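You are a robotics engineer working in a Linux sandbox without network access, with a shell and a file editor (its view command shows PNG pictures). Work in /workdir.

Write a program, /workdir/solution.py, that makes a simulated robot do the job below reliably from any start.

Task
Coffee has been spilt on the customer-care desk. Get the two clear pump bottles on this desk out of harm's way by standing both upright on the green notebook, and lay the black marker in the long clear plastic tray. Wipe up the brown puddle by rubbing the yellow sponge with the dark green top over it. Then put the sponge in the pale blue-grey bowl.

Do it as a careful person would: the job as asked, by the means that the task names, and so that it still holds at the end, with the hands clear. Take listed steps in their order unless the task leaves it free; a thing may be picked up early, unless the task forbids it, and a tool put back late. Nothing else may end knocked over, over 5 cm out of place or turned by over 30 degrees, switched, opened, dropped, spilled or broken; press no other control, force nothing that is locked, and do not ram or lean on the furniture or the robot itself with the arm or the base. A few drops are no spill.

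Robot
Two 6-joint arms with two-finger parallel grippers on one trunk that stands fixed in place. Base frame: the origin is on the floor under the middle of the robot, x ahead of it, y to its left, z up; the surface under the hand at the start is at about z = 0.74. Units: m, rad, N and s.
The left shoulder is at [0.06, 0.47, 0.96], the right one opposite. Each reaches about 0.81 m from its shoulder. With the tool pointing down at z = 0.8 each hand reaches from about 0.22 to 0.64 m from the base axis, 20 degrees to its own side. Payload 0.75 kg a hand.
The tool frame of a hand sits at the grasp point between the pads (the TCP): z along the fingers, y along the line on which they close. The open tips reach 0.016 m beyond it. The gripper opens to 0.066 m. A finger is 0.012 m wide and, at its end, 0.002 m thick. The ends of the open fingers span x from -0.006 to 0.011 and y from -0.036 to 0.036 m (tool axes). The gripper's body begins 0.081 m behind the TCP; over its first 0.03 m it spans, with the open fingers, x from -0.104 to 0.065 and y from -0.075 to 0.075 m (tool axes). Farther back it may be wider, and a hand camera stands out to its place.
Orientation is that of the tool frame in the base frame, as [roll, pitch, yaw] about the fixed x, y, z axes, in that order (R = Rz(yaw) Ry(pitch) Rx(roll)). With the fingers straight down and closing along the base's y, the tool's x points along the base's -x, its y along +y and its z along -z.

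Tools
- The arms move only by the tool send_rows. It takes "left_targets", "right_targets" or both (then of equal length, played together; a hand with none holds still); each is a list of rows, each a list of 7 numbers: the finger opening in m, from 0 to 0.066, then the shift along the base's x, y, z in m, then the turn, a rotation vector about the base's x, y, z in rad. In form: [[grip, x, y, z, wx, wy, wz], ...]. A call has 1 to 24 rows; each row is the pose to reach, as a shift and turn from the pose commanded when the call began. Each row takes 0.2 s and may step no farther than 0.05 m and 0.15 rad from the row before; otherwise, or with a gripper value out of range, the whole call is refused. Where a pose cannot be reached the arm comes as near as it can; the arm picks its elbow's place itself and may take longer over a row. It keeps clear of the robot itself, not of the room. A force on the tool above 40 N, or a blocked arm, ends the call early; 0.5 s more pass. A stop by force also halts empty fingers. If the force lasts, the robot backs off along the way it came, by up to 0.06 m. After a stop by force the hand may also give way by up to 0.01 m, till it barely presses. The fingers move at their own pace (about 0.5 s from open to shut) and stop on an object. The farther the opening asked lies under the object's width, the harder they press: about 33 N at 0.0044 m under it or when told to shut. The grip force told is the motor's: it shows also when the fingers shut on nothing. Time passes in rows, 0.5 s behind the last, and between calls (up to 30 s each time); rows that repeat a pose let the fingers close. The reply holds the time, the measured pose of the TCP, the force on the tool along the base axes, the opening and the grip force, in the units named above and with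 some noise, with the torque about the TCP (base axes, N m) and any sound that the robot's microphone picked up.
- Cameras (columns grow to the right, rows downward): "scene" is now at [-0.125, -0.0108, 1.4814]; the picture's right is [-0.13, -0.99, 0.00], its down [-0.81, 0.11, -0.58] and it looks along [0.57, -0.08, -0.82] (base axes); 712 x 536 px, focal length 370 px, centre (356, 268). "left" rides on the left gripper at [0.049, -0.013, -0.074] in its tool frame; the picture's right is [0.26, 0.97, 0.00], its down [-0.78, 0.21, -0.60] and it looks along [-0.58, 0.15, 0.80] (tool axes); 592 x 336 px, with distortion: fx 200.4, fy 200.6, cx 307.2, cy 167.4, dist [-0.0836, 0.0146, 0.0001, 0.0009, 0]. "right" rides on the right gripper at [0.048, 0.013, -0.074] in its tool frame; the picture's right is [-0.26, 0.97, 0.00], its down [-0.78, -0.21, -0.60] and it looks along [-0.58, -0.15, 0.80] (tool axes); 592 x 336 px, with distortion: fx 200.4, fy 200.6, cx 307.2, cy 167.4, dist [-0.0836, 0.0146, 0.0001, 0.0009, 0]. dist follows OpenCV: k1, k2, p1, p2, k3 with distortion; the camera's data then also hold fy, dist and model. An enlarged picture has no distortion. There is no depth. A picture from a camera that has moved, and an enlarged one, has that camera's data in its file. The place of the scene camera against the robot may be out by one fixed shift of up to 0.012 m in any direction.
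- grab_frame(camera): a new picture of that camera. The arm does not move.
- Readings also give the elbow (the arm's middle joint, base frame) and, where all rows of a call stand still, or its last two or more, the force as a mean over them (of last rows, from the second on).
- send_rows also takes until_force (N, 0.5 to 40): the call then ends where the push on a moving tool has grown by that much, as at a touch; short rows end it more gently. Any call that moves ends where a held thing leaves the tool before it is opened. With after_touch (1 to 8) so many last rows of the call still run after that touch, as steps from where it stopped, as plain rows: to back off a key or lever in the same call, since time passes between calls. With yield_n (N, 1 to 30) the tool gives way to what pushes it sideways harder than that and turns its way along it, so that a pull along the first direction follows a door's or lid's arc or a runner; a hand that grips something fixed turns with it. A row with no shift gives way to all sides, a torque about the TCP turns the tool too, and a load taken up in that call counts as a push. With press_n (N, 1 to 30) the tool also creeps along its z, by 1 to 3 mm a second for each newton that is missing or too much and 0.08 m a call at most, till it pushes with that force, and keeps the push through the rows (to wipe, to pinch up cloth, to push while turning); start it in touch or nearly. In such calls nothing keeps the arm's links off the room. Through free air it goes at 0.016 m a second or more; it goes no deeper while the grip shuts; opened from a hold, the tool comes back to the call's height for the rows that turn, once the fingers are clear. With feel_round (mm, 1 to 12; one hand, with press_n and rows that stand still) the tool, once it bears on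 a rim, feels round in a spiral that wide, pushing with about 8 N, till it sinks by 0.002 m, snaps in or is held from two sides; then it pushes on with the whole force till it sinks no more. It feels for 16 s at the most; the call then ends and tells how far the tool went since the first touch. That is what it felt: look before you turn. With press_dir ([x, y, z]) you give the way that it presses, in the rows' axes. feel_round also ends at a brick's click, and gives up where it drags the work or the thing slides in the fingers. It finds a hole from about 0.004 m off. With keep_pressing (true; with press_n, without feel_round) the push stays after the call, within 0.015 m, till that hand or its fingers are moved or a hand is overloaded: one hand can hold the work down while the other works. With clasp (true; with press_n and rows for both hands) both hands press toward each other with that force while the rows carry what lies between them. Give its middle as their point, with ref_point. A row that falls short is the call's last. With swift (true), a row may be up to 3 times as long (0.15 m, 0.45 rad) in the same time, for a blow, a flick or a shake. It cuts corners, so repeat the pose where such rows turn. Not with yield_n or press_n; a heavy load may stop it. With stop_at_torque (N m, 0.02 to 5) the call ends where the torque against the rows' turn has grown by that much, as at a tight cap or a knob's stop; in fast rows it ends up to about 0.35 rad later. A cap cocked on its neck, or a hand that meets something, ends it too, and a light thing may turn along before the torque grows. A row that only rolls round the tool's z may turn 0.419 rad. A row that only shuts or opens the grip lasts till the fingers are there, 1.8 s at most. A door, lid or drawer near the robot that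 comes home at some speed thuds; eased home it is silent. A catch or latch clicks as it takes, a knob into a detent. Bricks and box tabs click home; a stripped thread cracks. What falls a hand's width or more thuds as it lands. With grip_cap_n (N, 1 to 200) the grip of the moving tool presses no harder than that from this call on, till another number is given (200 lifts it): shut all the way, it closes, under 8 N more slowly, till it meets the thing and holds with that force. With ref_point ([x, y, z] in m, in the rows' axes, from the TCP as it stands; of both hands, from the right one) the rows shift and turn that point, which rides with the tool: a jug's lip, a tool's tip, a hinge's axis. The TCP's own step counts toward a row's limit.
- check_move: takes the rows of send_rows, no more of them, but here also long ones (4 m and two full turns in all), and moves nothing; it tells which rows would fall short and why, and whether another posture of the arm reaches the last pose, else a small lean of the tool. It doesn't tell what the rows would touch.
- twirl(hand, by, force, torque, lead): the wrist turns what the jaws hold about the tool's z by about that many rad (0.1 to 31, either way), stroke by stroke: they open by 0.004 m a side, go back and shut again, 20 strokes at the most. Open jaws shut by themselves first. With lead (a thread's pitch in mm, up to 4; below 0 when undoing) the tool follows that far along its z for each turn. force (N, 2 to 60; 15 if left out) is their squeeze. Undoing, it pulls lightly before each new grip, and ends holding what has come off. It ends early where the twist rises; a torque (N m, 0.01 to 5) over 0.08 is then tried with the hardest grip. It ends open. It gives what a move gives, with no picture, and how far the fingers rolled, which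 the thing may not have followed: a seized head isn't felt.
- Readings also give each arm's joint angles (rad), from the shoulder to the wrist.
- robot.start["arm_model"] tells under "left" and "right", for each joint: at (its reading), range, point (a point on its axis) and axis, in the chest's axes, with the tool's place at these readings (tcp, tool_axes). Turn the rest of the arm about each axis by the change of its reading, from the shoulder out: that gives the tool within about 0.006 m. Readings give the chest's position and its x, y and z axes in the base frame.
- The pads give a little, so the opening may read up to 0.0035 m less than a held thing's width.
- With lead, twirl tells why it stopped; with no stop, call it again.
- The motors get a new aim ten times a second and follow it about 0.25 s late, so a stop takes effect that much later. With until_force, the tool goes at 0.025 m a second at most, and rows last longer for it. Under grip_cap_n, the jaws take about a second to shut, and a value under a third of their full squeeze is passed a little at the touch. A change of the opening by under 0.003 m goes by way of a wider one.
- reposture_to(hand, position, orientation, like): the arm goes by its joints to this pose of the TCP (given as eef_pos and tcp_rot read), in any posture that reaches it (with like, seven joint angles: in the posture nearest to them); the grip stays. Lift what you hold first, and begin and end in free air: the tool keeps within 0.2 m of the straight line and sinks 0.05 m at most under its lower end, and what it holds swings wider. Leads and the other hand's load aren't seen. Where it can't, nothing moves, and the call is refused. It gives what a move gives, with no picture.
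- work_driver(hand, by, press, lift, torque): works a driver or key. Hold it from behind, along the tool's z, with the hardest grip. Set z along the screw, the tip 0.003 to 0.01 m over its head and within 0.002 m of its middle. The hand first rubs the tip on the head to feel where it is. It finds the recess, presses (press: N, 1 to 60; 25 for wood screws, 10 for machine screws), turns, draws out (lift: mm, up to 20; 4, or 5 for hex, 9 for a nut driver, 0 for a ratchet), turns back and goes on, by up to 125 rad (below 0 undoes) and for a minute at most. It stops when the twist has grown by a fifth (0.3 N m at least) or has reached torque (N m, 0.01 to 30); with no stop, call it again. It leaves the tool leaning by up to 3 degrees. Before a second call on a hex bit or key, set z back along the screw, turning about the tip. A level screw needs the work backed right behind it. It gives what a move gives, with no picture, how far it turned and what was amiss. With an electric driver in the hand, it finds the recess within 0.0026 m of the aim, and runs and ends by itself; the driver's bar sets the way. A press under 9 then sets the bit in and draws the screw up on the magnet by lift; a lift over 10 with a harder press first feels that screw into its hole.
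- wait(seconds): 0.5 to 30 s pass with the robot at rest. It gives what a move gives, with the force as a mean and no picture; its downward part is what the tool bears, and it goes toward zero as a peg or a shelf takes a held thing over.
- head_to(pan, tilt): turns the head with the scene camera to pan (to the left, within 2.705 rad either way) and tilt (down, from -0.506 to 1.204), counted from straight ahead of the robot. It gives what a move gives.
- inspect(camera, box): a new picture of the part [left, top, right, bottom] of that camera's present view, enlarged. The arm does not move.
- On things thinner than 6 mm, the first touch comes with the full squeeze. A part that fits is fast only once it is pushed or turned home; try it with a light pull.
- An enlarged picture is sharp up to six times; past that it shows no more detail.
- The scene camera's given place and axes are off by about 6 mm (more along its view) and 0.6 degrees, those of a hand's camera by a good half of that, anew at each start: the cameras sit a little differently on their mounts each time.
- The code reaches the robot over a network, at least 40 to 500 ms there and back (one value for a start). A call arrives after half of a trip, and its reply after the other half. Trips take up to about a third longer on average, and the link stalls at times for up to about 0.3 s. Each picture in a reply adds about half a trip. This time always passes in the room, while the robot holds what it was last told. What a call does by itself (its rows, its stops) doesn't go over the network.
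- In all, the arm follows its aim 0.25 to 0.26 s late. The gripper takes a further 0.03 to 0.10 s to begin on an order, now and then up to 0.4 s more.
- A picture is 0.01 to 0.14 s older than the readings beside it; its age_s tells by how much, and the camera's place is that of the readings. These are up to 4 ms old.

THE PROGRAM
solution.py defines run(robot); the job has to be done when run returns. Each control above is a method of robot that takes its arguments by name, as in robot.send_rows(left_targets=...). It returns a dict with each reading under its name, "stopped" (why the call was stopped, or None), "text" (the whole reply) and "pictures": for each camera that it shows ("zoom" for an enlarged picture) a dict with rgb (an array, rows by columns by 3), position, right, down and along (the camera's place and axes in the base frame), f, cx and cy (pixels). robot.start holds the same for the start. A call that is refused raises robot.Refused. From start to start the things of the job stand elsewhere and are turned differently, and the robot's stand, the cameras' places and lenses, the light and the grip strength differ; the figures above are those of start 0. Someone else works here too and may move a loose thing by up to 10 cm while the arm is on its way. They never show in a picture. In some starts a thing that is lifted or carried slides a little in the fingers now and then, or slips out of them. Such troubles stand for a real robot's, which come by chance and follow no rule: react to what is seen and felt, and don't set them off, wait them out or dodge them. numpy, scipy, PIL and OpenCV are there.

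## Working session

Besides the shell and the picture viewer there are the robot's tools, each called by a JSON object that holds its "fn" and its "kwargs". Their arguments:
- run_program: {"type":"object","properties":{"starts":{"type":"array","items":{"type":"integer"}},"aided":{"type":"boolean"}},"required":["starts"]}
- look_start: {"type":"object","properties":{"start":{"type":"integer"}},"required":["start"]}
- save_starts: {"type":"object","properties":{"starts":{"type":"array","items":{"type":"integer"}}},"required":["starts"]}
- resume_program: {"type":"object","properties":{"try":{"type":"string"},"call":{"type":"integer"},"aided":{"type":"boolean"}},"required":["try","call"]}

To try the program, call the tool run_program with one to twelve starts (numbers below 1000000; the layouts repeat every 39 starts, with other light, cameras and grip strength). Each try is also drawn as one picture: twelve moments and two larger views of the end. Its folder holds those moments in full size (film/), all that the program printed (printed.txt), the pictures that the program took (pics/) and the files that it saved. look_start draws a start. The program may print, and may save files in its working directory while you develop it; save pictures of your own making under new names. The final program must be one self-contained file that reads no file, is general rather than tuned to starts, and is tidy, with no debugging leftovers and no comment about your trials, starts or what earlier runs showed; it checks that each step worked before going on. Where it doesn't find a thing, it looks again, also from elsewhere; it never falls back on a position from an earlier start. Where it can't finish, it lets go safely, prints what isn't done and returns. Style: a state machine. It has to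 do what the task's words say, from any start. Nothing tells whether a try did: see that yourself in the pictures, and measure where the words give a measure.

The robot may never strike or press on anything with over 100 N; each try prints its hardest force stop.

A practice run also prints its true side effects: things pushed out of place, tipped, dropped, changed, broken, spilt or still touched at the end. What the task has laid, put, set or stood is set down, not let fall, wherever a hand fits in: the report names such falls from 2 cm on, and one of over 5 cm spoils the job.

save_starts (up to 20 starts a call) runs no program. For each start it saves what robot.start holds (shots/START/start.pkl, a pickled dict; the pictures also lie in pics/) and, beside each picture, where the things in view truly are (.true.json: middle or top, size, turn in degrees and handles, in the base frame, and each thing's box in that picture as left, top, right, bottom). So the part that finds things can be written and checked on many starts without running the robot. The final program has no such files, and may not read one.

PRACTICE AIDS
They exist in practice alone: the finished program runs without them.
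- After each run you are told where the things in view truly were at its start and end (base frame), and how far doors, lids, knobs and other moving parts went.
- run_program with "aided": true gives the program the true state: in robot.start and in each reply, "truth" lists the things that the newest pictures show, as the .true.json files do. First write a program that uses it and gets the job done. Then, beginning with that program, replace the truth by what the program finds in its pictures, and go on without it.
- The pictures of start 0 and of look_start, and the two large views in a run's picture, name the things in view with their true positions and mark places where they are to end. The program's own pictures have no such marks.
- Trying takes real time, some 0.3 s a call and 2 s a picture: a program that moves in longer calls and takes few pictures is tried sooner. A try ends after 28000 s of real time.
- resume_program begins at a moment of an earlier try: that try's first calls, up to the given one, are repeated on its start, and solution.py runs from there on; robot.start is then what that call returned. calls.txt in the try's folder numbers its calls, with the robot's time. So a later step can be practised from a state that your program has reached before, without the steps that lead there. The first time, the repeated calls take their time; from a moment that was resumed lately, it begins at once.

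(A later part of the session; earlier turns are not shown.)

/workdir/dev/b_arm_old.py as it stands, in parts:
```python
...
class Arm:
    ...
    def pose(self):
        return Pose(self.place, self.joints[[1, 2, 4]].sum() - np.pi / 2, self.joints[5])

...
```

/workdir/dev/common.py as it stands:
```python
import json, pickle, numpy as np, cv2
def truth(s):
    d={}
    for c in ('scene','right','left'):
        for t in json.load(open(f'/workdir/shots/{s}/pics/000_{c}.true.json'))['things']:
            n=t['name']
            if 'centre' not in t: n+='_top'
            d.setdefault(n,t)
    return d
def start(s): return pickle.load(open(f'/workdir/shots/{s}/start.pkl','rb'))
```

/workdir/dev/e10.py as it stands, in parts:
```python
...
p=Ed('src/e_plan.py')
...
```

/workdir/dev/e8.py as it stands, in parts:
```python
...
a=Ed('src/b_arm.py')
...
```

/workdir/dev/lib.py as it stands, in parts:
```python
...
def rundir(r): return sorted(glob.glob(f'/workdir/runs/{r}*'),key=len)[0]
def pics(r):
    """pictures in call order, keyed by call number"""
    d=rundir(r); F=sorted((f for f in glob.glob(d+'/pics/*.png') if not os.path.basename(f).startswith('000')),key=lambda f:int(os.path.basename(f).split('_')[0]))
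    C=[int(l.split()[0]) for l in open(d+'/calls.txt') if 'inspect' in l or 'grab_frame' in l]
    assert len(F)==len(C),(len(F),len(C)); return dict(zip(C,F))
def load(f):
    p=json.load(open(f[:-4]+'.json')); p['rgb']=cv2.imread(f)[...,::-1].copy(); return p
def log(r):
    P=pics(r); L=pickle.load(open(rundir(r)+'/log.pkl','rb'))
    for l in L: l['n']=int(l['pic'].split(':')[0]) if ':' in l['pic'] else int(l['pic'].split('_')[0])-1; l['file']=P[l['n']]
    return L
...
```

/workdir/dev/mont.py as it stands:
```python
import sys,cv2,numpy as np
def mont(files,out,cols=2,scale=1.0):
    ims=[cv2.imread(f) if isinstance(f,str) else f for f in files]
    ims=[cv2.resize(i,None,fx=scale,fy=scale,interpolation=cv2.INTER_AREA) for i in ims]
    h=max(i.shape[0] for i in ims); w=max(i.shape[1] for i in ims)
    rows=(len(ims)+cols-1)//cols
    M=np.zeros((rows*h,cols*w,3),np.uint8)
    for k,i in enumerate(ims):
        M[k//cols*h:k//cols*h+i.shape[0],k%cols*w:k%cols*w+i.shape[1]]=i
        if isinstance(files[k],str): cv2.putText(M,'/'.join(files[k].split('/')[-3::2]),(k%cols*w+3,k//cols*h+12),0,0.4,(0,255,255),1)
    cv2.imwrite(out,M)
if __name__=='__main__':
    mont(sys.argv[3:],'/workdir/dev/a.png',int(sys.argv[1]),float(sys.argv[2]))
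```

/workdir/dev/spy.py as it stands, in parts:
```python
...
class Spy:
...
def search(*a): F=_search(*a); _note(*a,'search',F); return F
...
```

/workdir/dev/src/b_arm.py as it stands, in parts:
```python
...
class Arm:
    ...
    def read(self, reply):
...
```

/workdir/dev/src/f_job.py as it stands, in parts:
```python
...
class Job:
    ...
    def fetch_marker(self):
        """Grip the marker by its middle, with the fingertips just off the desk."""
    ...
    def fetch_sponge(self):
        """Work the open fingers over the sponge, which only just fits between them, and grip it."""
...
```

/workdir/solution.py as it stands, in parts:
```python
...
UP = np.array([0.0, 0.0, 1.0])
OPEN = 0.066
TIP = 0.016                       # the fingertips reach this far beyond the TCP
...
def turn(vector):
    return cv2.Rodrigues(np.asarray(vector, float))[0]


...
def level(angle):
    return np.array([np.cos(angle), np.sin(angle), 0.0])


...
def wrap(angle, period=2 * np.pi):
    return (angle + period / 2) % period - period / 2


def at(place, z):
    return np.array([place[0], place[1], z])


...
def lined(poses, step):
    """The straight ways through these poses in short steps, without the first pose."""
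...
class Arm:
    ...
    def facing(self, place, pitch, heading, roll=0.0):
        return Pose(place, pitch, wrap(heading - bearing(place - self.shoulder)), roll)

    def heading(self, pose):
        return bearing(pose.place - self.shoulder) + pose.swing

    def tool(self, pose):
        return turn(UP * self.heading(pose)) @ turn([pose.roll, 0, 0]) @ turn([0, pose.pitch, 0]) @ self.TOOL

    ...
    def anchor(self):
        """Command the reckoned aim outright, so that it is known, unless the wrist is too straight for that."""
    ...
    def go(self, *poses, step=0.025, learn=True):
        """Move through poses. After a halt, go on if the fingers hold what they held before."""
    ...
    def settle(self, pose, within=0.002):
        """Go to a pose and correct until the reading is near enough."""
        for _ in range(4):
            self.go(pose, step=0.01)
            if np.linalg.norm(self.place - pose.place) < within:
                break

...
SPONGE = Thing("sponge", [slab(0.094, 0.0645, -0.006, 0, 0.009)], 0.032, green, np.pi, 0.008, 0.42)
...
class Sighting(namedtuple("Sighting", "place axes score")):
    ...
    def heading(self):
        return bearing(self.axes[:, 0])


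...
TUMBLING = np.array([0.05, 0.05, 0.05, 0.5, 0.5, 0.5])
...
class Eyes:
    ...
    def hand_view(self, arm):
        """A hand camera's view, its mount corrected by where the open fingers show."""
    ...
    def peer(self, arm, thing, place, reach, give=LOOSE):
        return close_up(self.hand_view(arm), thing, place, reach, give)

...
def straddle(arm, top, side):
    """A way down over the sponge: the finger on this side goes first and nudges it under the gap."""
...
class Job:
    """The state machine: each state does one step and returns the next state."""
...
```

```bash
cd /workdir/dev && cat > probe9.py <<'EOF'

def run(robot):
    global SPY
    SPY=Spy(robot); J=Job(SPY); arm=J.arm=min(J.arms,key=lambda a:a.place[2]); arm.anchor()
    top=arm.facing(np.array([0.2648,-0.0125,0.7689]),np.radians(80),np.radians(99))
    way=straddle(arm,top,-1); arm.settle(way[0])
    for q in lined(way,.016):
        arm.go(q,step=.005,learn=False); v=J.eyes.hand_view(arm); t=SPY.T['sponge']; A=turn(UP*arm.heading(arm.pose))
        print(SPY.n,'tips',*[np.round(1000*(arm.place+arm.axes@[.003,y,TIP]-t['centre'])@A) for y in(-.033,.033)],t['centre'],t['top_z'],'roll %.2f'%np.arcsin(arm.axes[2,1]))
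EOF
cat src/*.py spy.py probe9.py > ../solution.py
```

```text
(no output)
```

{"fn": "resume_program", "kwargs": {"try": "030_start24", "call": 145, "aided": true}}

```text
start 24: the program ran to its end; ended at 296 s after 18 calls; force stops 0; side effects: sponge tipped; sponge is still touched; sponge was laid on the spill, not wiped over it; picture: runs/031_start24/film.png
truly, at the start (base frame, m): front sanitizer bottle middle [0.552, 0.028, 0.835], turned 41.0 degrees; notebook middle [0.327, 0.18, 0.746], turned 62.0 degrees; back sanitizer bottle middle [0.572, -0.152, 0.831], turned -164.0 degrees; marker middle [0.48, -0.233, 0.749], turned -180.0 degrees; acrylic pen tray top [0.402, -0.33, 0.743], turned 180.0 degrees; sponge middle [0.262, -0.004, 0.756]; plastic bowl middle [0.34, -0.16, 0.768], turned 180.0 degrees; back sanitizer bottle pump middle [0.568, -0.154, 0.942], slid to -0.0 (shut 0.0, open 0.013); front sanitizer bottle pump middle [0.552, 0.024, 0.95], slid to -0.0 (shut 0.0, open 0.013); acrylic pen tray middle [0.402, -0.33, 0.764], turned 180.0 degrees; marker cap middle [0.479, -0.281, 0.75], turned -180.0 degrees; control key middle [0.591, -0.334, 0.754], slid to 0.0 (shut 0.0, open 0.003); shift key middle [0.609, -0.324, 0.755], slid to 0.0 (shut 0.0, open 0.003); function key middle [0.611, -0.348, 0.754], slid to 0.0 (shut 0.0, open 0.003); caps key middle [0.616, -0.306, 0.756], slid to 0.0 (shut 0.0, open 0.003); tab key middle [0.625, -0.289, 0.757], slid to 0.0 (shut 0.0, open 0.003)
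truly, at the end (base frame, m): front sanitizer bottle middle [0.3, 0.217, 0.848], turned 32.0 degrees; notebook middle [0.327, 0.18, 0.746], turned 62.0 degrees; back sanitizer bottle middle [0.348, 0.15, 0.844], turned -132.0 degrees; marker middle [0.408, -0.33, 0.753], turned 96.0 degrees; sponge middle [0.23, -0.008, 0.771]; plastic bowl middle [0.34, -0.16, 0.768], turned 180.0 degrees; back sanitizer bottle pump middle [0.345, 0.147, 0.955], slid to -0.0 (shut 0.0, open 0.013); front sanitizer bottle pump middle [0.299, 0.212, 0.963], slid to -0.0 (shut 0.0, open 0.013); marker cap middle [0.361, -0.334, 0.754], turned 96.0 degrees; acrylic pen tray middle [0.403, -0.33, 0.764], turned -180.0 degrees; extension card middle [0.56, 0.26, 0.74], turned -94.0 degrees; ticket card middle [0.57, 0.42, 0.74], turned -87.0 degrees; mug middle [0.59, 0.73, 0.787], turned 20.0 degrees
truly, parts that move: back sanitizer bottle pump slides from 0 (shut) to 13 (open) mm: -0 at the start, -0 to -0 on the way, -0 at the end; front sanitizer bottle pump slides from 0 (shut) to 13 (open) mm: -0 at the start, -0 to -0 on the way, -0 at the end; control key slides from 0 (shut) to 3 (open) mm: 0 at the start, 0 to 0 on the way, 0 at the end; shift key slides from 0 (shut) to 3 (open) mm: 0 at the start, 0 to 0 on the way, 0 at the end; function key slides from 0 (shut) to 3 (open) mm: 0 at the start, 0 to 0 on the way, 0 at the end; caps key slides from 0 (shut) to 3 (open) mm: 0 at the start, 0 to 0 on the way, 0 at the end; tab key slides from 0 (shut) to 3 (open) mm: 0 at the start, 0 to 0 on the way, 0 at the end; alt key slides from 0 (shut) to 3 (open) mm: 0 at the start, 0 to 0 on the way, 0 at the end
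4 tips [ -9. -42.  12.] [-9. 22. 28.] [0.262, -0.004, 0.756] 0.772 roll 0.25
6 tips [-10. -42.   4.] [-10.  22.  20.] [0.261, -0.004, 0.757] 0.773 roll 0.25
8 tips [ -5. -38.  -2.] [-5. 26. 14.] [0.252, -0.009, 0.763] 0.787 roll 0.24
10 tips [ -5. -38.  -2.] [-5. 27. 10.] [0.252, -0.009, 0.764] 0.789 roll 0.18
12 tips [ -6. -39.  -3.] [-6. 26.  5.] [0.249, -0.008, 0.765] 0.793 roll 0.12
14 tips [ -6. -40.  -4.] [-6. 26.  0.] [0.247, -0.007, 0.767] 0.797 roll 0.06
16 tips [ -9. -47. -16.] [ -9.  19. -15.] [0.236, -0.008, 0.771] 0.807 roll 0.01
18 tips [ -8. -53. -21.] [ -8.  13. -21.] [0.23, -0.008, 0.771] 0.807 roll 0.00
```

```bash
cd /workdir/dev && cat > pl.py <<'EOF'
from lib import *
F=sorted(glob.glob(rundir(sys.argv[1])+'/pics/*.png'),key=lambda f:int(os.path.basename(f).split('_')[0]))
F=[f for f in F if not os.path.basename(f).startswith('000')]
ims=[]
for k in map(int,sys.argv[4:]):
    im=cv2.imread(F[k]); cv2.putText(im,str(k),(5,25),0,.9,(0,255,255),2); ims.append(im)
mont(ims,'a.png',int(sys.argv[2]),float(sys.argv[3])); print(len(F))
EOF
python pl.py 031 3 0.72 -8 -7 -6 -5 -3 -1
```

```text
9
```

View /workdir/dev/a.png

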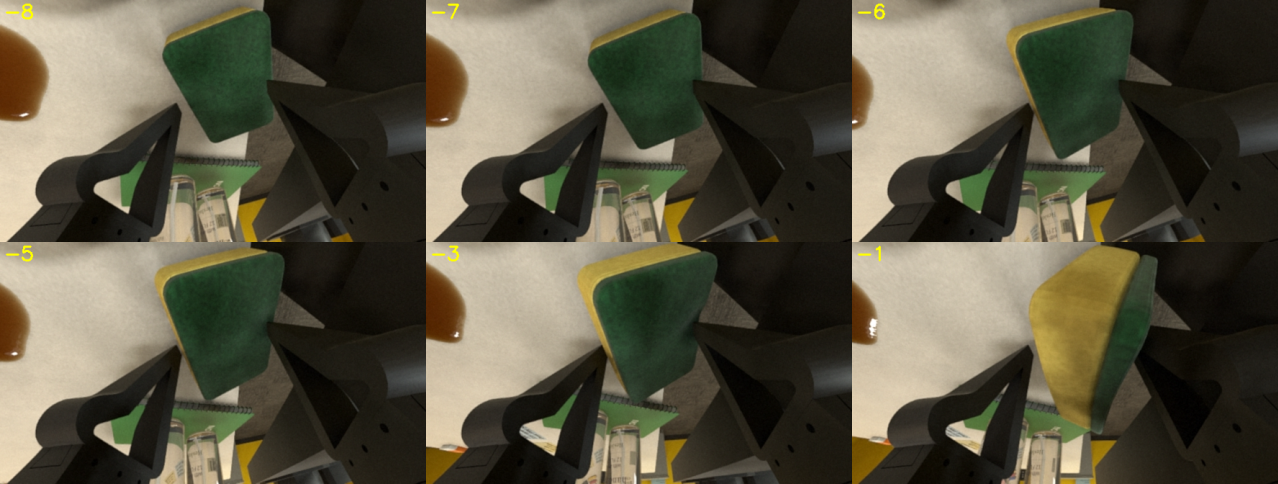

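```bash
cd /workdir/dev && cat > t28.py <<'EOF'
from lib import *
import re
for r in sorted(sum((glob.glob(f'../runs/{k}_*') for k in sys.argv[1:]),[])):
    t=open(r+'/out.txt').read(); o=[os.path.basename(r)]
    m=re.search(r'STATE fetch_marker(.*?)STATE',t,re.S)
    if not m: continue
    s=m.group(1); z=[float(x) for x in re.findall(r'see \d+:\w+ marker \S+ \[ *\S+ +\S+ +([\d.]+)',s)]
    g=re.findall(r'go (\w) \[ *\S+ +\S+ +([\d.]+) *\] p(\d+).*?err \[ *\S+ +\S+ +([-\d.]+)',s)
    if len(g)<3 or not z: continue
    touch=float(g[-2][1])+float(g[-2][3])/1000
    o+=[g[0][0],'p'+g[0][2],'touch %.1f'%(1000*(touch-.756)),'seen',np.round(1000*(np.array(z)-.749),1),'cam-touch %.1f'%(1000*(z[-1]-.749-touch+.756))]
    m=re.search(r'STATE fetch_sponge(.*?)STATE',t,re.S)
    if m:
        s=m.group(1); z=[float(x) for x in re.findall(r'see \d+:\w+ sponge \S+ \[ *\S+ +\S+ +([\d.]+)',s)]
        o+=['| sponge',re.findall(r'go (\w) .*? (p\d+)',s)[0],np.round(1000*(np.array(z)-.772),1)]
    L=log(os.path.basename(r)); l=[l for l in L if l.get('kind')=='close' and l['thing']=='marker'][-1]; p=load(l['file'])
    o+=['mount(cam)',np.round(1000*(l['eye']-p['position'])@np.array([p['right'],p['down'],p['along']]).T,1),'f %.0f'%p['f']]
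    print(*o)
EOF
python t28.py 025 028 030
```

```text
025_start26 r p90 touch 1.5 seen [ 2.6 -0.4 -1.1] cam-touch -2.6 | sponge ('l', 'p60') [6.4 5.4 5.7] mount(cam) [ 1.3 -0.3 -7.2] f 200
025_start29 l p80 touch 1.4 seen [-4.1 -1.6 -2.6] cam-touch -4.0 | sponge ('l', 'p70') [4.2 3.1 2.8] mount(cam) [-1.4 -1.5  4.9] f 200
025_start32 r p90 touch 1.3 seen [-2.2  0.7  3.7] cam-touch 2.4 | sponge ('r', 'p80') [-3.4 -3.1 -2.8] mount(cam) [5.7 4.1 2.9] f 200
025_start36 r p60 touch -3.1 seen [-11.3 -16.4 -18.1] cam-touch -15.0 | sponge ('l', 'p90') [-1.3 -1.7 -1.6] mount(cam) [0.9 2.9 1.1] f 200
025_start37 r p90 touch 3.9 seen [-5.   0.3  1.9] cam-touch -2.0 | sponge ('r', 'p80') [-3.3 -3.8 -3.9] mount(cam) [0.3 0.8 4.9] f 200
025_start4 r p90 touch 6.0 seen [-5.3 -1.8 -1.4] cam-touch -7.4 | sponge ('r', 'p60') [ 1.3 -0.1 -0.5] mount(cam) [ 2.3 -0.2 -3. ] f 200
025_start7 r p90 touch 3.1 seen [0.  2.8 4.7] cam-touch 1.6 | sponge ('r', 'p80') [-1.4 -1.3 -0.9] mount(cam) [1.8 1.7 6.5] f 200
025_start9 r p90 touch 1.7 seen [-3.7 -1.5 -0.7] cam-touch -2.4 | sponge ('r', 'p90') [-0.3 -0.6 -0.6] mount(cam) [ 0.2  3.8 -4.5] f 200
028_start11 r p90 touch -0.6 seen [-0.4 -0.7  0. ] cam-touch 0.6 | sponge ('r', 'p90') [-0.6 -1.4 -1.6] mount(cam) [1.5 3.1 1. ] f 200
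028_start12 r p90 touch -0.2 seen [-1.9 -2.6 -1.9] cam-touch -1.7 | sponge ('r', 'p80') [-3.4 -3.4 -3.7] mount(cam) [-1.4  1.5 -0.9] f 200
028_start13 r p90 touch 0.6 seen [-3.6 -0.2  0.4] cam-touch -0.2 | sponge ('r', 'p90') [-0.6 -0.5 -0.2] mount(cam) [-2.  -3.   0.4] f 200
028_start16 r p90 touch 0.3 seen [-5.3 -0.9 -0.5] cam-touch -0.8 | sponge ('r', 'p90') [ 0.5  0.3 -0.3] mount(cam) [-3.6 -3.3  0.3] f 200
028_start18 r p90 touch -0.6 seen [-2.7 -3.6 -2.7] cam-touch -2.1 | sponge ('r', 'p90') [-4.1 -4.8 -4.8] mount(cam) [ 1.8 -2.7 -2.9] f 200
028_start19 r p90 touch 1.5 seen [-2.9 -3.5 -3.2] cam-touch -4.7 | sponge ('r', 'p80') [-10.4 -10.2  -9.9] mount(cam) [ 1.2 -0.6  0.5] f 200
028_start21 r p90 touch 0.5 seen [-0.6  2.4  3.3] cam-touch 2.8 | sponge ('r', 'p90') [ 0.1 -0.2 -0.5] mount(cam) [ 1.5  3.7 -0.2] f 200
028_start22 r p90 touch 0.2 seen [-7.1 -4.2 -3.3] cam-touch -3.5 | sponge ('r', 'p80') [2.3 1.  0.7] mount(cam) [-1.3 -0.2 -2.4] f 200
028_start23 r p90 touch 0.3 seen [-2.3 -0.1  0.2] cam-touch -0.1 | sponge ('r', 'p90') [-2.3 -2.6 -2.5] mount(cam) [ 0.6 -0.6  0.6] f 200
030_start15 r p90 touch 0.7 seen [-0.3 -0.5 -0.7] cam-touch -1.4 | sponge ('r', 'p80') [-1.1 -1.6 -1.6] mount(cam) [ 0.9 -3.  -2.5] f 200
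030_start24 r p90 touch 1.3 seen [-5.6 -2.4 -1.7] cam-touch -3.0 | sponge ('r', 'p80') [-2.6 -3.4 -3.1] mount(cam) [-1.9  1.3 -2.6] f 200
030_start25 r p90 touch 0.1 seen [4.7 1.7 0. ] cam-touch -0.1 | sponge ('r', 'p70') [-1.  -1.4 -1.6] mount(cam) [-1.3  1.3 -5.2] f 200
030_start26 r p90 touch 0.4 seen [-1.6 -1.6 -1.6] cam-touch -2.0 | sponge ('l', 'p60') [-3.2 -3.9 -4. ] mount(cam) [ 1.2 -0.2 -7.1] f 200
030_start27 r p90 touch 0.3 seen [-3.6  0.2 -0.5] cam-touch -0.8 | sponge ('r', 'p70') [-0.2 -0.6 -0.8] mount(cam) [-5.9 -2.2  5.3] f 200
030_start28 r p90 touch 0.4 seen [-0.8  1.5  4.4] cam-touch 4.0 | sponge ('r', 'p80') [5.4 5.1 5. ] mount(cam) [0.6 0.3 4.6] f 200
030_start30 r p90 touch 0.6 seen [-1.8  0.3  1.6] cam-touch 1.0 | sponge ('r', 'p70') [1.6 0.8 0.8] mount(cam) [-3.4 -4.8 -4.7] f 200
030_start31 r p90 touch 0.9 seen [2.4 1.1 2.4] cam-touch 1.5 | sponge ('r', 'p90') [4.5 1.5 2. ] mount(cam) [-3.4  3.2  2.2] f 200
030_start34 r p90 touch 0.1 seen [-6.9 -2.9 -2.1] cam-touch -2.2 | sponge ('l', 'p60') [2.4 2.4 2.4] mount(cam) [-0.5 -1.2 -3.4] f 200
030_start35 r p90 touch 0.2 seen [-2.5 -3.7 -3.5] cam-touch -3.7 | sponge ('r', 'p80') [-1.5 -2.1 -1.9] mount(cam) [ 2.2  2.7 -2.4] f 200
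```

```bash
cd /workdir/dev && for r in ../runs/02[58]_* ../runs/030_*; do echo -n "$(basename $r): "; awk '/STATE shed/{f=1} /STATE survey/{f=0} f&&/see/{printf "%s %s | ", $5, $0~/tilt/?substr($0,index($0,"tilt"),8):""}' $r/out.txt; echo; done; cat > probe9.py <<'EOF'

def strad(arm, top, side, L):
    heading, way = arm.heading(top), []
    for aside, height, lean in [(0.007, 0.012, L), (0.007, -0.009, L), (-0.008, -0.009, L),
                                (-0.012, -0.009, 0.0), (-0.012, -0.02, 0.0)]:
        tip = top.place + side * (OPEN / 2 + aside) * level(heading + np.pi / 2) + UP * (height+.009*np.cos(top.pitch))
        place = tip - arm.tool(top._replace(roll=-side * lean)) @ [0.003, side * OPEN / 2, TIP]
        way.append(arm.facing(place, top.pitch, heading, -side * lean))
    return way
def run(robot):
    global SPY
    SPY=Spy(robot); J=Job(SPY); arm=J.arm=min(J.arms,key=lambda a:a.place[2]); arm.anchor()
    place=at(arm.place,.772); heading=arm.heading(arm.pose); p=arm.pose.pitch
    for side,dz in ((1,0),(1,.004),(1,.007),(1,.010),(1,-.004),(-1,-.004),(-1,.004),(1,-.007),(-1,.007),(-1,-.007),(1,-.010),(-1,-.010),(1,-.013)):
        seen=J.eyes.peer(arm,SPONGE,place,(.024,.024,0)); place=at(seen.place,.772); heading+=wrap(seen.heading-heading,np.pi)
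        way=strad(arm,arm.facing(place+UP*dz,p,heading),side,.35); c0=np.array(SPY.T['sponge']['centre']); A=turn(UP*heading)
        arm.settle(way[0]); arm.go(*way[1:3],step=.005,learn=False)
        s=J.eyes.peer(arm,SPONGE,place,(.016,.016,.008),TUMBLING); t=SPY.T['sponge']
        print(side,dz,'seen z %.4f roll %.3f'%(seen.place[2],seen.axes[2,:2]@(seen.axes.T@A[:,1])[:2]),'err',np.round(1000*(arm.place-way[2].place)@A,1),'moved',np.round(1000*(t['centre']-c0)@A),t['top_z'],'| cam',s and (round(s.score,2),np.round(1000*(s.place-seen.place)@A,1),round(np.arccos(s.axes[2,2]),2)))
        arm.go(way[0],arm.facing(place+UP*.035,p,heading),step=.01)
EOF
cat src/*.py spy.py probe9.py > ../solution.py
```

```text
025_start26: 
025_start29: 0.72 tilt2.6  | 
025_start32: 0.73 tilt5.2  | 
025_start36: 0.96 tilt5.0  | 
025_start37: 0.78 tilt3.5  | 
025_start4: 0.90 tilt4.3  | 
025_start7: 0.69 tilt6.6  | 
025_start9: 0.90 tilt1.1  | 
028_start11: 0.96 tilt19.1 | 0.92 tilt0.7  | 
028_start12: 0.90 tilt18.2 | 0.87 tilt1.4  | 
028_start13: 0.96 tilt2.2  | 
028_start15: 
028_start16: 0.90 tilt12.0 | 0.95 tilt5.5  | 0.94 tilt11.6 | 0.94 tilt12.5 | 0.94 tilt1.5  | 
028_start18: 0.95 tilt1.1  | 0.96 tilt3.4  | 
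028_start19: 0.96 tilt5.1  | 0.95 tilt6.2  | 
028_start21: 0.95 tilt12.2 | 0.96 tilt1.4  | 
028_start22: 0.94 tilt1.6  | 
028_start23: 0.96 tilt1.2  | 
030_start15: 0.94 tilt1.0  | 
030_start24: 
030_start25: 0.78 tilt1.6  | 
030_start26: 0.54 tilt0.2  | 
030_start27: 0.85 tilt3.1  | 
030_start28: 0.77 tilt2.6  | 
030_start30: 0.88 tilt1.5  | 
030_start31: 0.95 tilt15.5 | 0.49 tilt12.7 | 
030_start34: 0.75 tilt14.4 | 0.58 tilt4.1  | 
030_start35: 0.95 tilt1.4  | 
```

{"fn": "resume_program", "kwargs": {"try": "030_start24", "call": 145, "aided": true}}

```text
start 24: the program crashed; ended at 398 s after 77 calls; force stops 0; side effects: sponge tipped; sponge on the floor; sponge was dropped, not set down; sponge was laid on the spill, not wiped over it; picture: runs/032_start24/film.png
truly, at the start (base frame, m): front sanitizer bottle middle [0.552, 0.028, 0.835], turned 41.0 degrees; notebook middle [0.327, 0.18, 0.746], turned 62.0 degrees; back sanitizer bottle middle [0.572, -0.152, 0.831], turned -164.0 degrees; marker middle [0.48, -0.233, 0.749], turned -180.0 degrees; acrylic pen tray top [0.402, -0.33, 0.743], turned 180.0 degrees; sponge middle [0.262, -0.004, 0.756]; plastic bowl middle [0.34, -0.16, 0.768], turned 180.0 degrees; back sanitizer bottle pump middle [0.568, -0.154, 0.942], slid to -0.0 (shut 0.0, open 0.013); front sanitizer bottle pump middle [0.552, 0.024, 0.95], slid to -0.0 (shut 0.0, open 0.013); acrylic pen tray middle [0.402, -0.33, 0.764], turned 180.0 degrees; marker cap middle [0.479, -0.281, 0.75], turned -180.0 degrees; control key middle [0.591, -0.334, 0.754], slid to 0.0 (shut 0.0, open 0.003); shift key middle [0.609, -0.324, 0.755], slid to 0.0 (shut 0.0, open 0.003); function key middle [0.611, -0.348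, 0.754], slid to 0.0 (shut 0.0, open 0.003); caps key middle [0.616, -0.306, 0.756], slid to 0.0 (shut 0.0, open 0.003); tab key middle [0.625, -0.289, 0.757], slid to 0.0 (shut 0.0, open 0.003)
truly, at the end (base frame, m): front sanitizer bottle middle [0.3, 0.217, 0.848], turned 32.0 degrees; notebook middle [0.327, 0.18, 0.746], turned 62.0 degrees; back sanitizer bottle middle [0.348, 0.15, 0.844], turned -132.0 degrees; acrylic pen tray top [0.403, -0.33, 0.743], turned -180.0 degrees; plastic bowl middle [0.34, -0.16, 0.768], turned 180.0 degrees; back sanitizer bottle pump middle [0.345, 0.147, 0.955], slid to -0.0 (shut 0.0, open 0.013); front sanitizer bottle pump middle [0.299, 0.212, 0.963], slid to -0.0 (shut 0.0, open 0.013); marker cap middle [0.361, -0.334, 0.754], turned 96.0 degrees; acrylic pen tray middle [0.403, -0.33, 0.764], turned -180.0 degrees; extension card middle [0.56, 0.26, 0.74], turned -94.0 degrees; ticket card middle [0.57, 0.42, 0.74], turned -87.0 degrees; mug middle [0.59, 0.73, 0.787], turned 20.0 degrees
truly, parts that move: back sanitizer bottle pump slides from 0 (shut) to 13 (open) mm: -0 at the start, -0 to -0 on the way, -0 at the end; front sanitizer bottle pump slides from 0 (shut) to 13 (open) mm: -0 at the start, -0 to -0 on the way, -0 at the end; control key slides from 0 (shut) to 3 (open) mm: 0 at the start, 0 to 0 on the way, 0 at the end; shift key slides from 0 (shut) to 3 (open) mm: 0 at the start, 0 to 0 on the way, 0 at the end; function key slides from 0 (shut) to 3 (open) mm: 0 at the start, 0 to 0 on the way, 0 at the end; caps key slides from 0 (shut) to 3 (open) mm: 0 at the start, 0 to 0 on the way, 0 at the end; tab key slides from 0 (shut) to 3 (open) mm: 0 at the start, 0 to 0 on the way, 0 at the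 end
1 0 seen z 0.7687 roll 0.019 err [-0.5 12.3 21.6] moved [0. 0. 0.] 0.772 | cam (np.float64(0.81), array([-8. , -5.1, -4.5]), np.float64(0.05))
1 0.004 seen z 0.7640 roll 0.025 err [-0.3 12.   7.3] moved [0. 0. 0.] 0.772 | cam (np.float64(0.96), array([-0.1, -1.9,  0.7]), np.float64(0.05))
1 0.007 seen z 0.7690 roll 0.024 err [-1.4 15.1 14.7] moved [0. 0. 0.] 0.772 | cam (np.float64(0.84), array([-8.5, -2.5, -4. ]), np.float64(0.06))
1 0.01 seen z 0.7690 roll 0.022 err [ 1.3 13.2 10.9] moved [0. 0. 0.] 0.772 | cam (np.float64(0.78), array([-8.1, -3.8, -4.2]), np.float64(0.06))
1 -0.004 seen z 0.7687 roll 0.021 err [-1.3 10.3 22.2] moved [0. 0. 0.] 0.772 | cam (np.float64(0.84), array([-7.6, -4.2, -3.5]), np.float64(0.05))
-1 -0.004 seen z 0.7646 roll 0.023 err [ 2.2  2.5 -1.3] moved [ 3. 11.  0.] 0.772 | cam (np.float64(0.95), array([16.3, 14. , 10. ]), np.float64(0.07))
-1 0.004 seen z 0.7698 roll 0.020 err [ 1.5  2.6 -0.3] moved [ 2. 15.  0.] 0.772 | cam (np.float64(0.96), array([ 5.4, 14.2,  5.2]), np.float64(0.07))
1 -0.007 seen z 0.7697 roll 0.019 err [ 0.8 -5.1 33.5] moved [0. 0. 0.] 0.772 | cam (np.float64(0.66), array([-6. , -3.3, -3.4]), np.float64(0.05))
-1 0.007 seen z 0.7660 roll 0.013 err [1.9 0.2 0. ] moved [ 135. -173. -696.] 0.103 | cam None
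Traceback (most recent call last):
  File "solution.py", line 1386, in run
    seen=J.eyes.peer(arm,SPONGE,place,(.024,.024,0)); place=at(seen.place,.772); heading+=wrap(seen.heading-heading,np.pi)
                                                               ^^^^^^^^^^
AttributeError: 'NoneType' object has no attribute 'place'
```

```bash
cd /workdir/dev && wc -l src/*.py && cat src/a_head.py src/b_arm.py
```

```text
   63 src/a_head.py
  204 src/b_arm.py
  266 src/c_see.py
  126 src/d_eyes.py
  228 src/e_plan.py
  409 src/f_job.py
 1296 total
"""Clear the customer-care desk and wipe up the coffee.

A state machine stands both pump bottles on the notebook, lays the marker in
the tray, wipes the puddle with the sponge and puts the sponge in the bowl.
The head camera finds the things and checks every step; the hand cameras guide
the last centimetres, since the arms' readings are only roughly true.
"""
from collections import Counter, namedtuple
from contextlib import suppress

import cv2
import numpy as np
from scipy.ndimage import map_coordinates
from scipy.spatial import KDTree
from scipy.spatial.transform import Rotation

DESK = 0.74
UP = np.array([0.0, 0.0, 1.0])
OPEN = 0.066
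TIP = 0.016                       # the fingertips reach this far beyond the TCP
DOWN = np.pi / 2                  # pitch of a tool that points straight down


class Setback(Exception):
    """A step did not work out; the state machine decides how to go on."""


class Halt(Setback):
    """A move was cut short, but may go on: the load stirred, or an outstretched arm's friction passed for a push."""


def turn(vector):
    return cv2.Rodrigues(np.asarray(vector, float))[0]


def turn_vector(matrix):
    return Rotation.from_matrix(matrix).as_rotvec()


def unit(vectors):
    return vectors / np.linalg.norm(vectors, axis=-1, keepdims=True)


def level(angle):
    return np.array([np.cos(angle), np.sin(angle), 0.0])


def bearing(vector):
    return np.arctan2(vector[1], vector[0])


def wrap(angle, period=2 * np.pi):
    return (angle + period / 2) % period - period / 2


def at(place, z):
    return np.array([place[0], place[1], z])


def apart(a, b):
    return np.hypot(a[0] - b[0], a[1] - b[1])


# ---------------------------------------------------------------- the arms

# pitch: how far the fingers point down; swing: how far their heading is turned from
# the line that leads out from the shoulder; roll: how far they lean to the side.
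Pose = namedtuple("Pose", "place pitch swing roll", defaults=[0.0, 0.0])


def shifted(pose, shift):
    return pose._replace(place=pose.place + shift)


def lined(poses, step):
    """The straight ways through these poses in short steps, without the first pose."""
    path = []
    for a, b in zip(poses, poses[1:]):
        count = int(max(np.linalg.norm(b.place - a.place), abs(b.pitch - a.pitch) / 4,
                        abs(b.swing - a.swing) / 5, abs(b.roll - a.roll) / 4) / step) + 1
        path += [Pose(*(u + (v - u) * k / count for u, v in zip(a, b))) for k in range(1, count + 1)]
    return path


class Arm:
    """One arm and its gripper.

    The joints stick, so each is aimed beyond its goal by a lead that depends
    on its load and direction and is learnt from every free move.
    """

    UPPER, CRANK, FORE, HAND = 0.30585, 0.196, 0.3, 0.1998
    BENT = 0.3                    # a straighter wrist has to twist far for a small turn of the tool
    TOOL = np.array([[0.0, 0.0, 1.0], [0.0, 1.0, 0.0], [-1.0, 0.0, 0.0]])
    LEAD = np.array([[-2.3, -11, 0, 0, -5.5, -3], [2.3, 1, 1, 0, 0.5, 3]]) * 1e-3
    LEAD_PER_NM = np.array([[0, -3.5, -3, 0, 0, 0], [0, -0.7, 0, 0, 0, 0]]) * 1e-3

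    def __init__(self, robot, side):
        self.robot, self.side = robot, side
        outward = 1 if side == "left" else -1
        self.shoulder = np.array([0.06, 0.47 * outward, 0.96])
        self.rest = Pose(np.array([0.33, 0.52 * outward, 1.08]), DOWN)
        self.limits = np.delete(robot.start["arm_model"][side]["range"], 2, axis=0).T
        self.learnt = np.zeros((2, 6))
        self.grip, self.load = OPEN, 0.0
        self.setbacks = []
        self.read(robot.start)
        self.infer_aim()

    def read(self, reply):
        def value(name):
            return np.array(reply[f"{self.side}_{name}"])
        self.place, self.posture = value("eef_pos"), value("joint angles")
        self.axes = Rotation.from_euler("xyz", value("tcp_rot")).as_matrix()
        self.gap, self.squeeze = float(value("finger_gap")), float(value("gripper_force"))
        self.gripping = self.gap > 0.006 and self.squeeze > 0.6
        ahead, roll = unit(np.cross(self.axes[:, 1], UP)), np.arcsin(self.axes[2, 1])
        pitch = np.arctan2(-self.axes[:, 0] @ ahead, self.axes[:, 2] @ ahead)
        pose = self.facing(self.place, pitch, bearing(ahead), roll if abs(roll) > 0.1 else 0.0)
        straight = pose.pitch < 1.0 and abs(pose.swing) < 0.1
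        self.pose = pose._replace(swing=0.0) if straight else pose

    def facing(self, place, pitch, heading, roll=0.0):
        return Pose(place, pitch, wrap(heading - bearing(place - self.shoulder)), roll)

    def heading(self, pose):
        return bearing(pose.place - self.shoulder) + pose.swing

    def tool(self, pose):
        return turn(UP * self.heading(pose)) @ turn([pose.roll, 0, 0]) @ turn([0, pose.pitch, 0]) @ self.TOOL

    def wrist(self, pose):
        """The wrist's place from the shoulder."""
        return pose.place - self.HAND * self.tool(pose)[:, 2] - self.shoulder

    def stretch(self, pose):
        return np.linalg.norm(self.wrist(pose))

    def forward(self, q):
        """Place and axes of the tool at these joint angles."""
        waist = turn(UP * q[0])
        fore = waist @ turn([0, q[1] + q[2] - np.pi / 2, 0])
        axes = fore @ turn([q[3], 0, 0]) @ turn([0, q[4], 0]) @ turn([q[5], 0, 0]) @ self.TOOL
        upper = waist @ [np.sin(q[1] + self.CRANK), 0, np.cos(q[1] + self.CRANK)]
        place = self.shoulder + self.UPPER * upper + self.FORE * fore[:, 0] + self.HAND * axes[:, 2]
        return place, axes

    def inverse(self, pose):
        wrist, a, b = self.wrist(pose), self.UPPER, self.FORE
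        span = np.clip(np.linalg.norm(wrist), 0.1, 0.6)
        lean = (np.arctan2(np.hypot(*wrist[:2]), wrist[2])
                - np.arccos((a * a + span * span - b * b) / (2 * a * span)))
        bend = np.pi - np.arccos((a * a + b * b - span * span) / (2 * a * b))
        fore = turn(UP * bearing(wrist)) @ turn([0, lean + bend - np.pi / 2, 0])
        rest = fore.T @ self.tool(pose) @ self.TOOL.T
        twist = wrap(np.arctan2(rest[1, 0], -rest[2, 0]), np.pi)
        rest = turn([-twist, 0, 0]) @ rest
        return np.array([bearing(wrist), lean - self.CRANK, bend + self.CRANK, twist,
                         np.arctan2(-rest[2, 0], rest[0, 0]), np.arctan2(-rest[1, 2], rest[1, 1])])

    def leads(self, q):
        """How far beyond its goal each joint is aimed, going down (row 0) and up (row 1)."""
        upper, fore = np.sin(q[1] + self.CRANK), np.sin(q[1] + q[2])
        hand = fore * np.cos(q[4]) + np.cos(q[1] + q[2]) * np.sin(q[4]) * np.cos(q[3])
        torque = np.zeros(6)
        torque[4] = (0.9 + self.load * self.HAND) * hand
        torque[2] = (4.5 + self.load * self.FORE) * fore + torque[4]
        torque[1] = (7.9 + self.load * self.UPPER) * upper + torque[2]
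        return self.LEAD + self.LEAD_PER_NM * torque + self.learnt

    def infer_aim(self):
        """Reckon the aim from where the arm rests, as a stop leaves it unknown."""
        q = self.inverse(self.pose)
        place, axes = self.forward(q + self.leads(q).mean(0))
        self.aim, self.adrift = (place, axes @ self.tool(self.pose).T @ self.axes), True

    def anchor(self):
        """Command the reckoned aim outright, so that it is known, unless the wrist is too straight for that."""
        self.infer_aim()
        if abs(self.posture[5]) > self.BENT:
            angles = Rotation.from_matrix(self.aim[1]).as_euler("xyz")
            with suppress(self.robot.Refused):
                self.read(self.robot.reposture_to(hand=self.side, position=self.aim[0].tolist(),
                                                  orientation=angles.tolist(), like=self.posture.tolist()))
                self.adrift = False

    def play(self, aims):
        """Send tool poses as rows, split so as to keep within a row's limits."""
        while aims:
            (place, axes), rows = self.aim, []
            while aims and len(rows) < 24:
                shift, twist = aims[0][0] - place, turn_vector(aims[0][1] @ axes.T)
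                parts = int(max(np.linalg.norm(shift) / 0.049, np.linalg.norm(twist) / 0.145)) + 1
                place, axes = aims.pop(0) if parts == 1 else (place + shift / parts, turn(twist / parts) @ axes)
                rows.append(np.r_[self.grip, place - self.aim[0], turn_vector(axes @ self.aim[1].T)].tolist())
            reply = self.robot.send_rows(**{f"{self.side}_targets": rows})
            self.read(reply)
            self.aim, why = (place, axes), reply["stopped"]
            if why or "out of reach" in reply["text"]:
                self.infer_aim()
            if why:
                raise (Halt if "left the tool" in why or self.stretch(self.pose) > 0.55 else Setback)(why)

    def follow(self, path, learn):
        """Run through joint angles, then slacken so that the arm stays where it is."""
        start = reached = self.inverse(self.pose)
        way, aims = np.zeros(6), []
        for q in path:
            step = np.where(abs(q - reached) > 0.0015, q - reached, 0.0)
            way = np.where(step != 0, np.sign(step), way)
            low, high = self.leads(q)
            lead = (low + high) / 2 + way * (high - low) / 2
            if not aims:
                aims.append(reached + lead)
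            reached = reached + step
            aims.append(reached + lead)
        aims += [aims[-1]] * 2 + [reached + self.leads(reached).mean(0)]
        self.play([self.forward(q) for q in aims])
        if learn and self.adrift:
            self.anchor()
        elif learn:
            end = self.inverse(self.pose)
            miss = np.clip(reached - end, -0.012, 0.012) * np.where(abs(end - start) < 0.0015, 1.0, 0.4)
            for j in (0, 1, 2, 4):
                self.learnt[int(way[j] > 0), j] += miss[j] * abs(way[j])
            self.learnt = np.clip(self.learnt, -0.025, 0.025)

    def go(self, *poses, step=0.025, learn=True):
        """Move through poses. After a halt, go on if the fingers hold what they held before."""
        if max(self.stretch(pose) for pose in poses) > 0.597:
            raise Setback(f"the {self.side} arm cannot reach there")
        path, gap, gripping = lined([self.pose, *poses], step), self.gap, self.gripping
        for _ in range(len(path) + 8):
            with suppress(Halt):
                return self.follow([self.inverse(pose) for pose in path], learn)
            self.jaws(self.grip)
            if gripping and (not self.gripping or self.gap < gap - 0.005):
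                raise Halt("the load has slipped")
            path = path[np.argmin([np.linalg.norm(pose.place - self.place) for pose in path]):]
        raise Setback(f"the {self.side} arm keeps being halted")

    def settle(self, pose, within=0.002):
        """Go to a pose and correct until the reading is near enough."""
        for _ in range(4):
            self.go(pose, step=0.01)
            if np.linalg.norm(self.place - pose.place) < within:
                break

    def lower(self, pose, lowest, give=0.004):
        """Sink from a pose until something holds the tool up; tell whether it does."""
        height, held = pose.place[2], False
        while height > lowest and not held:
            height, before = max(height - 0.005, lowest), self.place[2]
            self.go(pose._replace(place=at(pose.place, height)), step=0.005, learn=False)
            held = self.place[2] - height > give and before - self.place[2] < 0.003
        self.go(self.pose, learn=False)
        return held

    def jaws(self, opening):
        """Set the fingers; if their hold comes loose meanwhile, set them again."""
        self.grip = opening
        for _ in range(10):
            with suppress(Halt):
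                return self.play([self.aim] * 2)
        raise Setback("the fingers get no hold")
```

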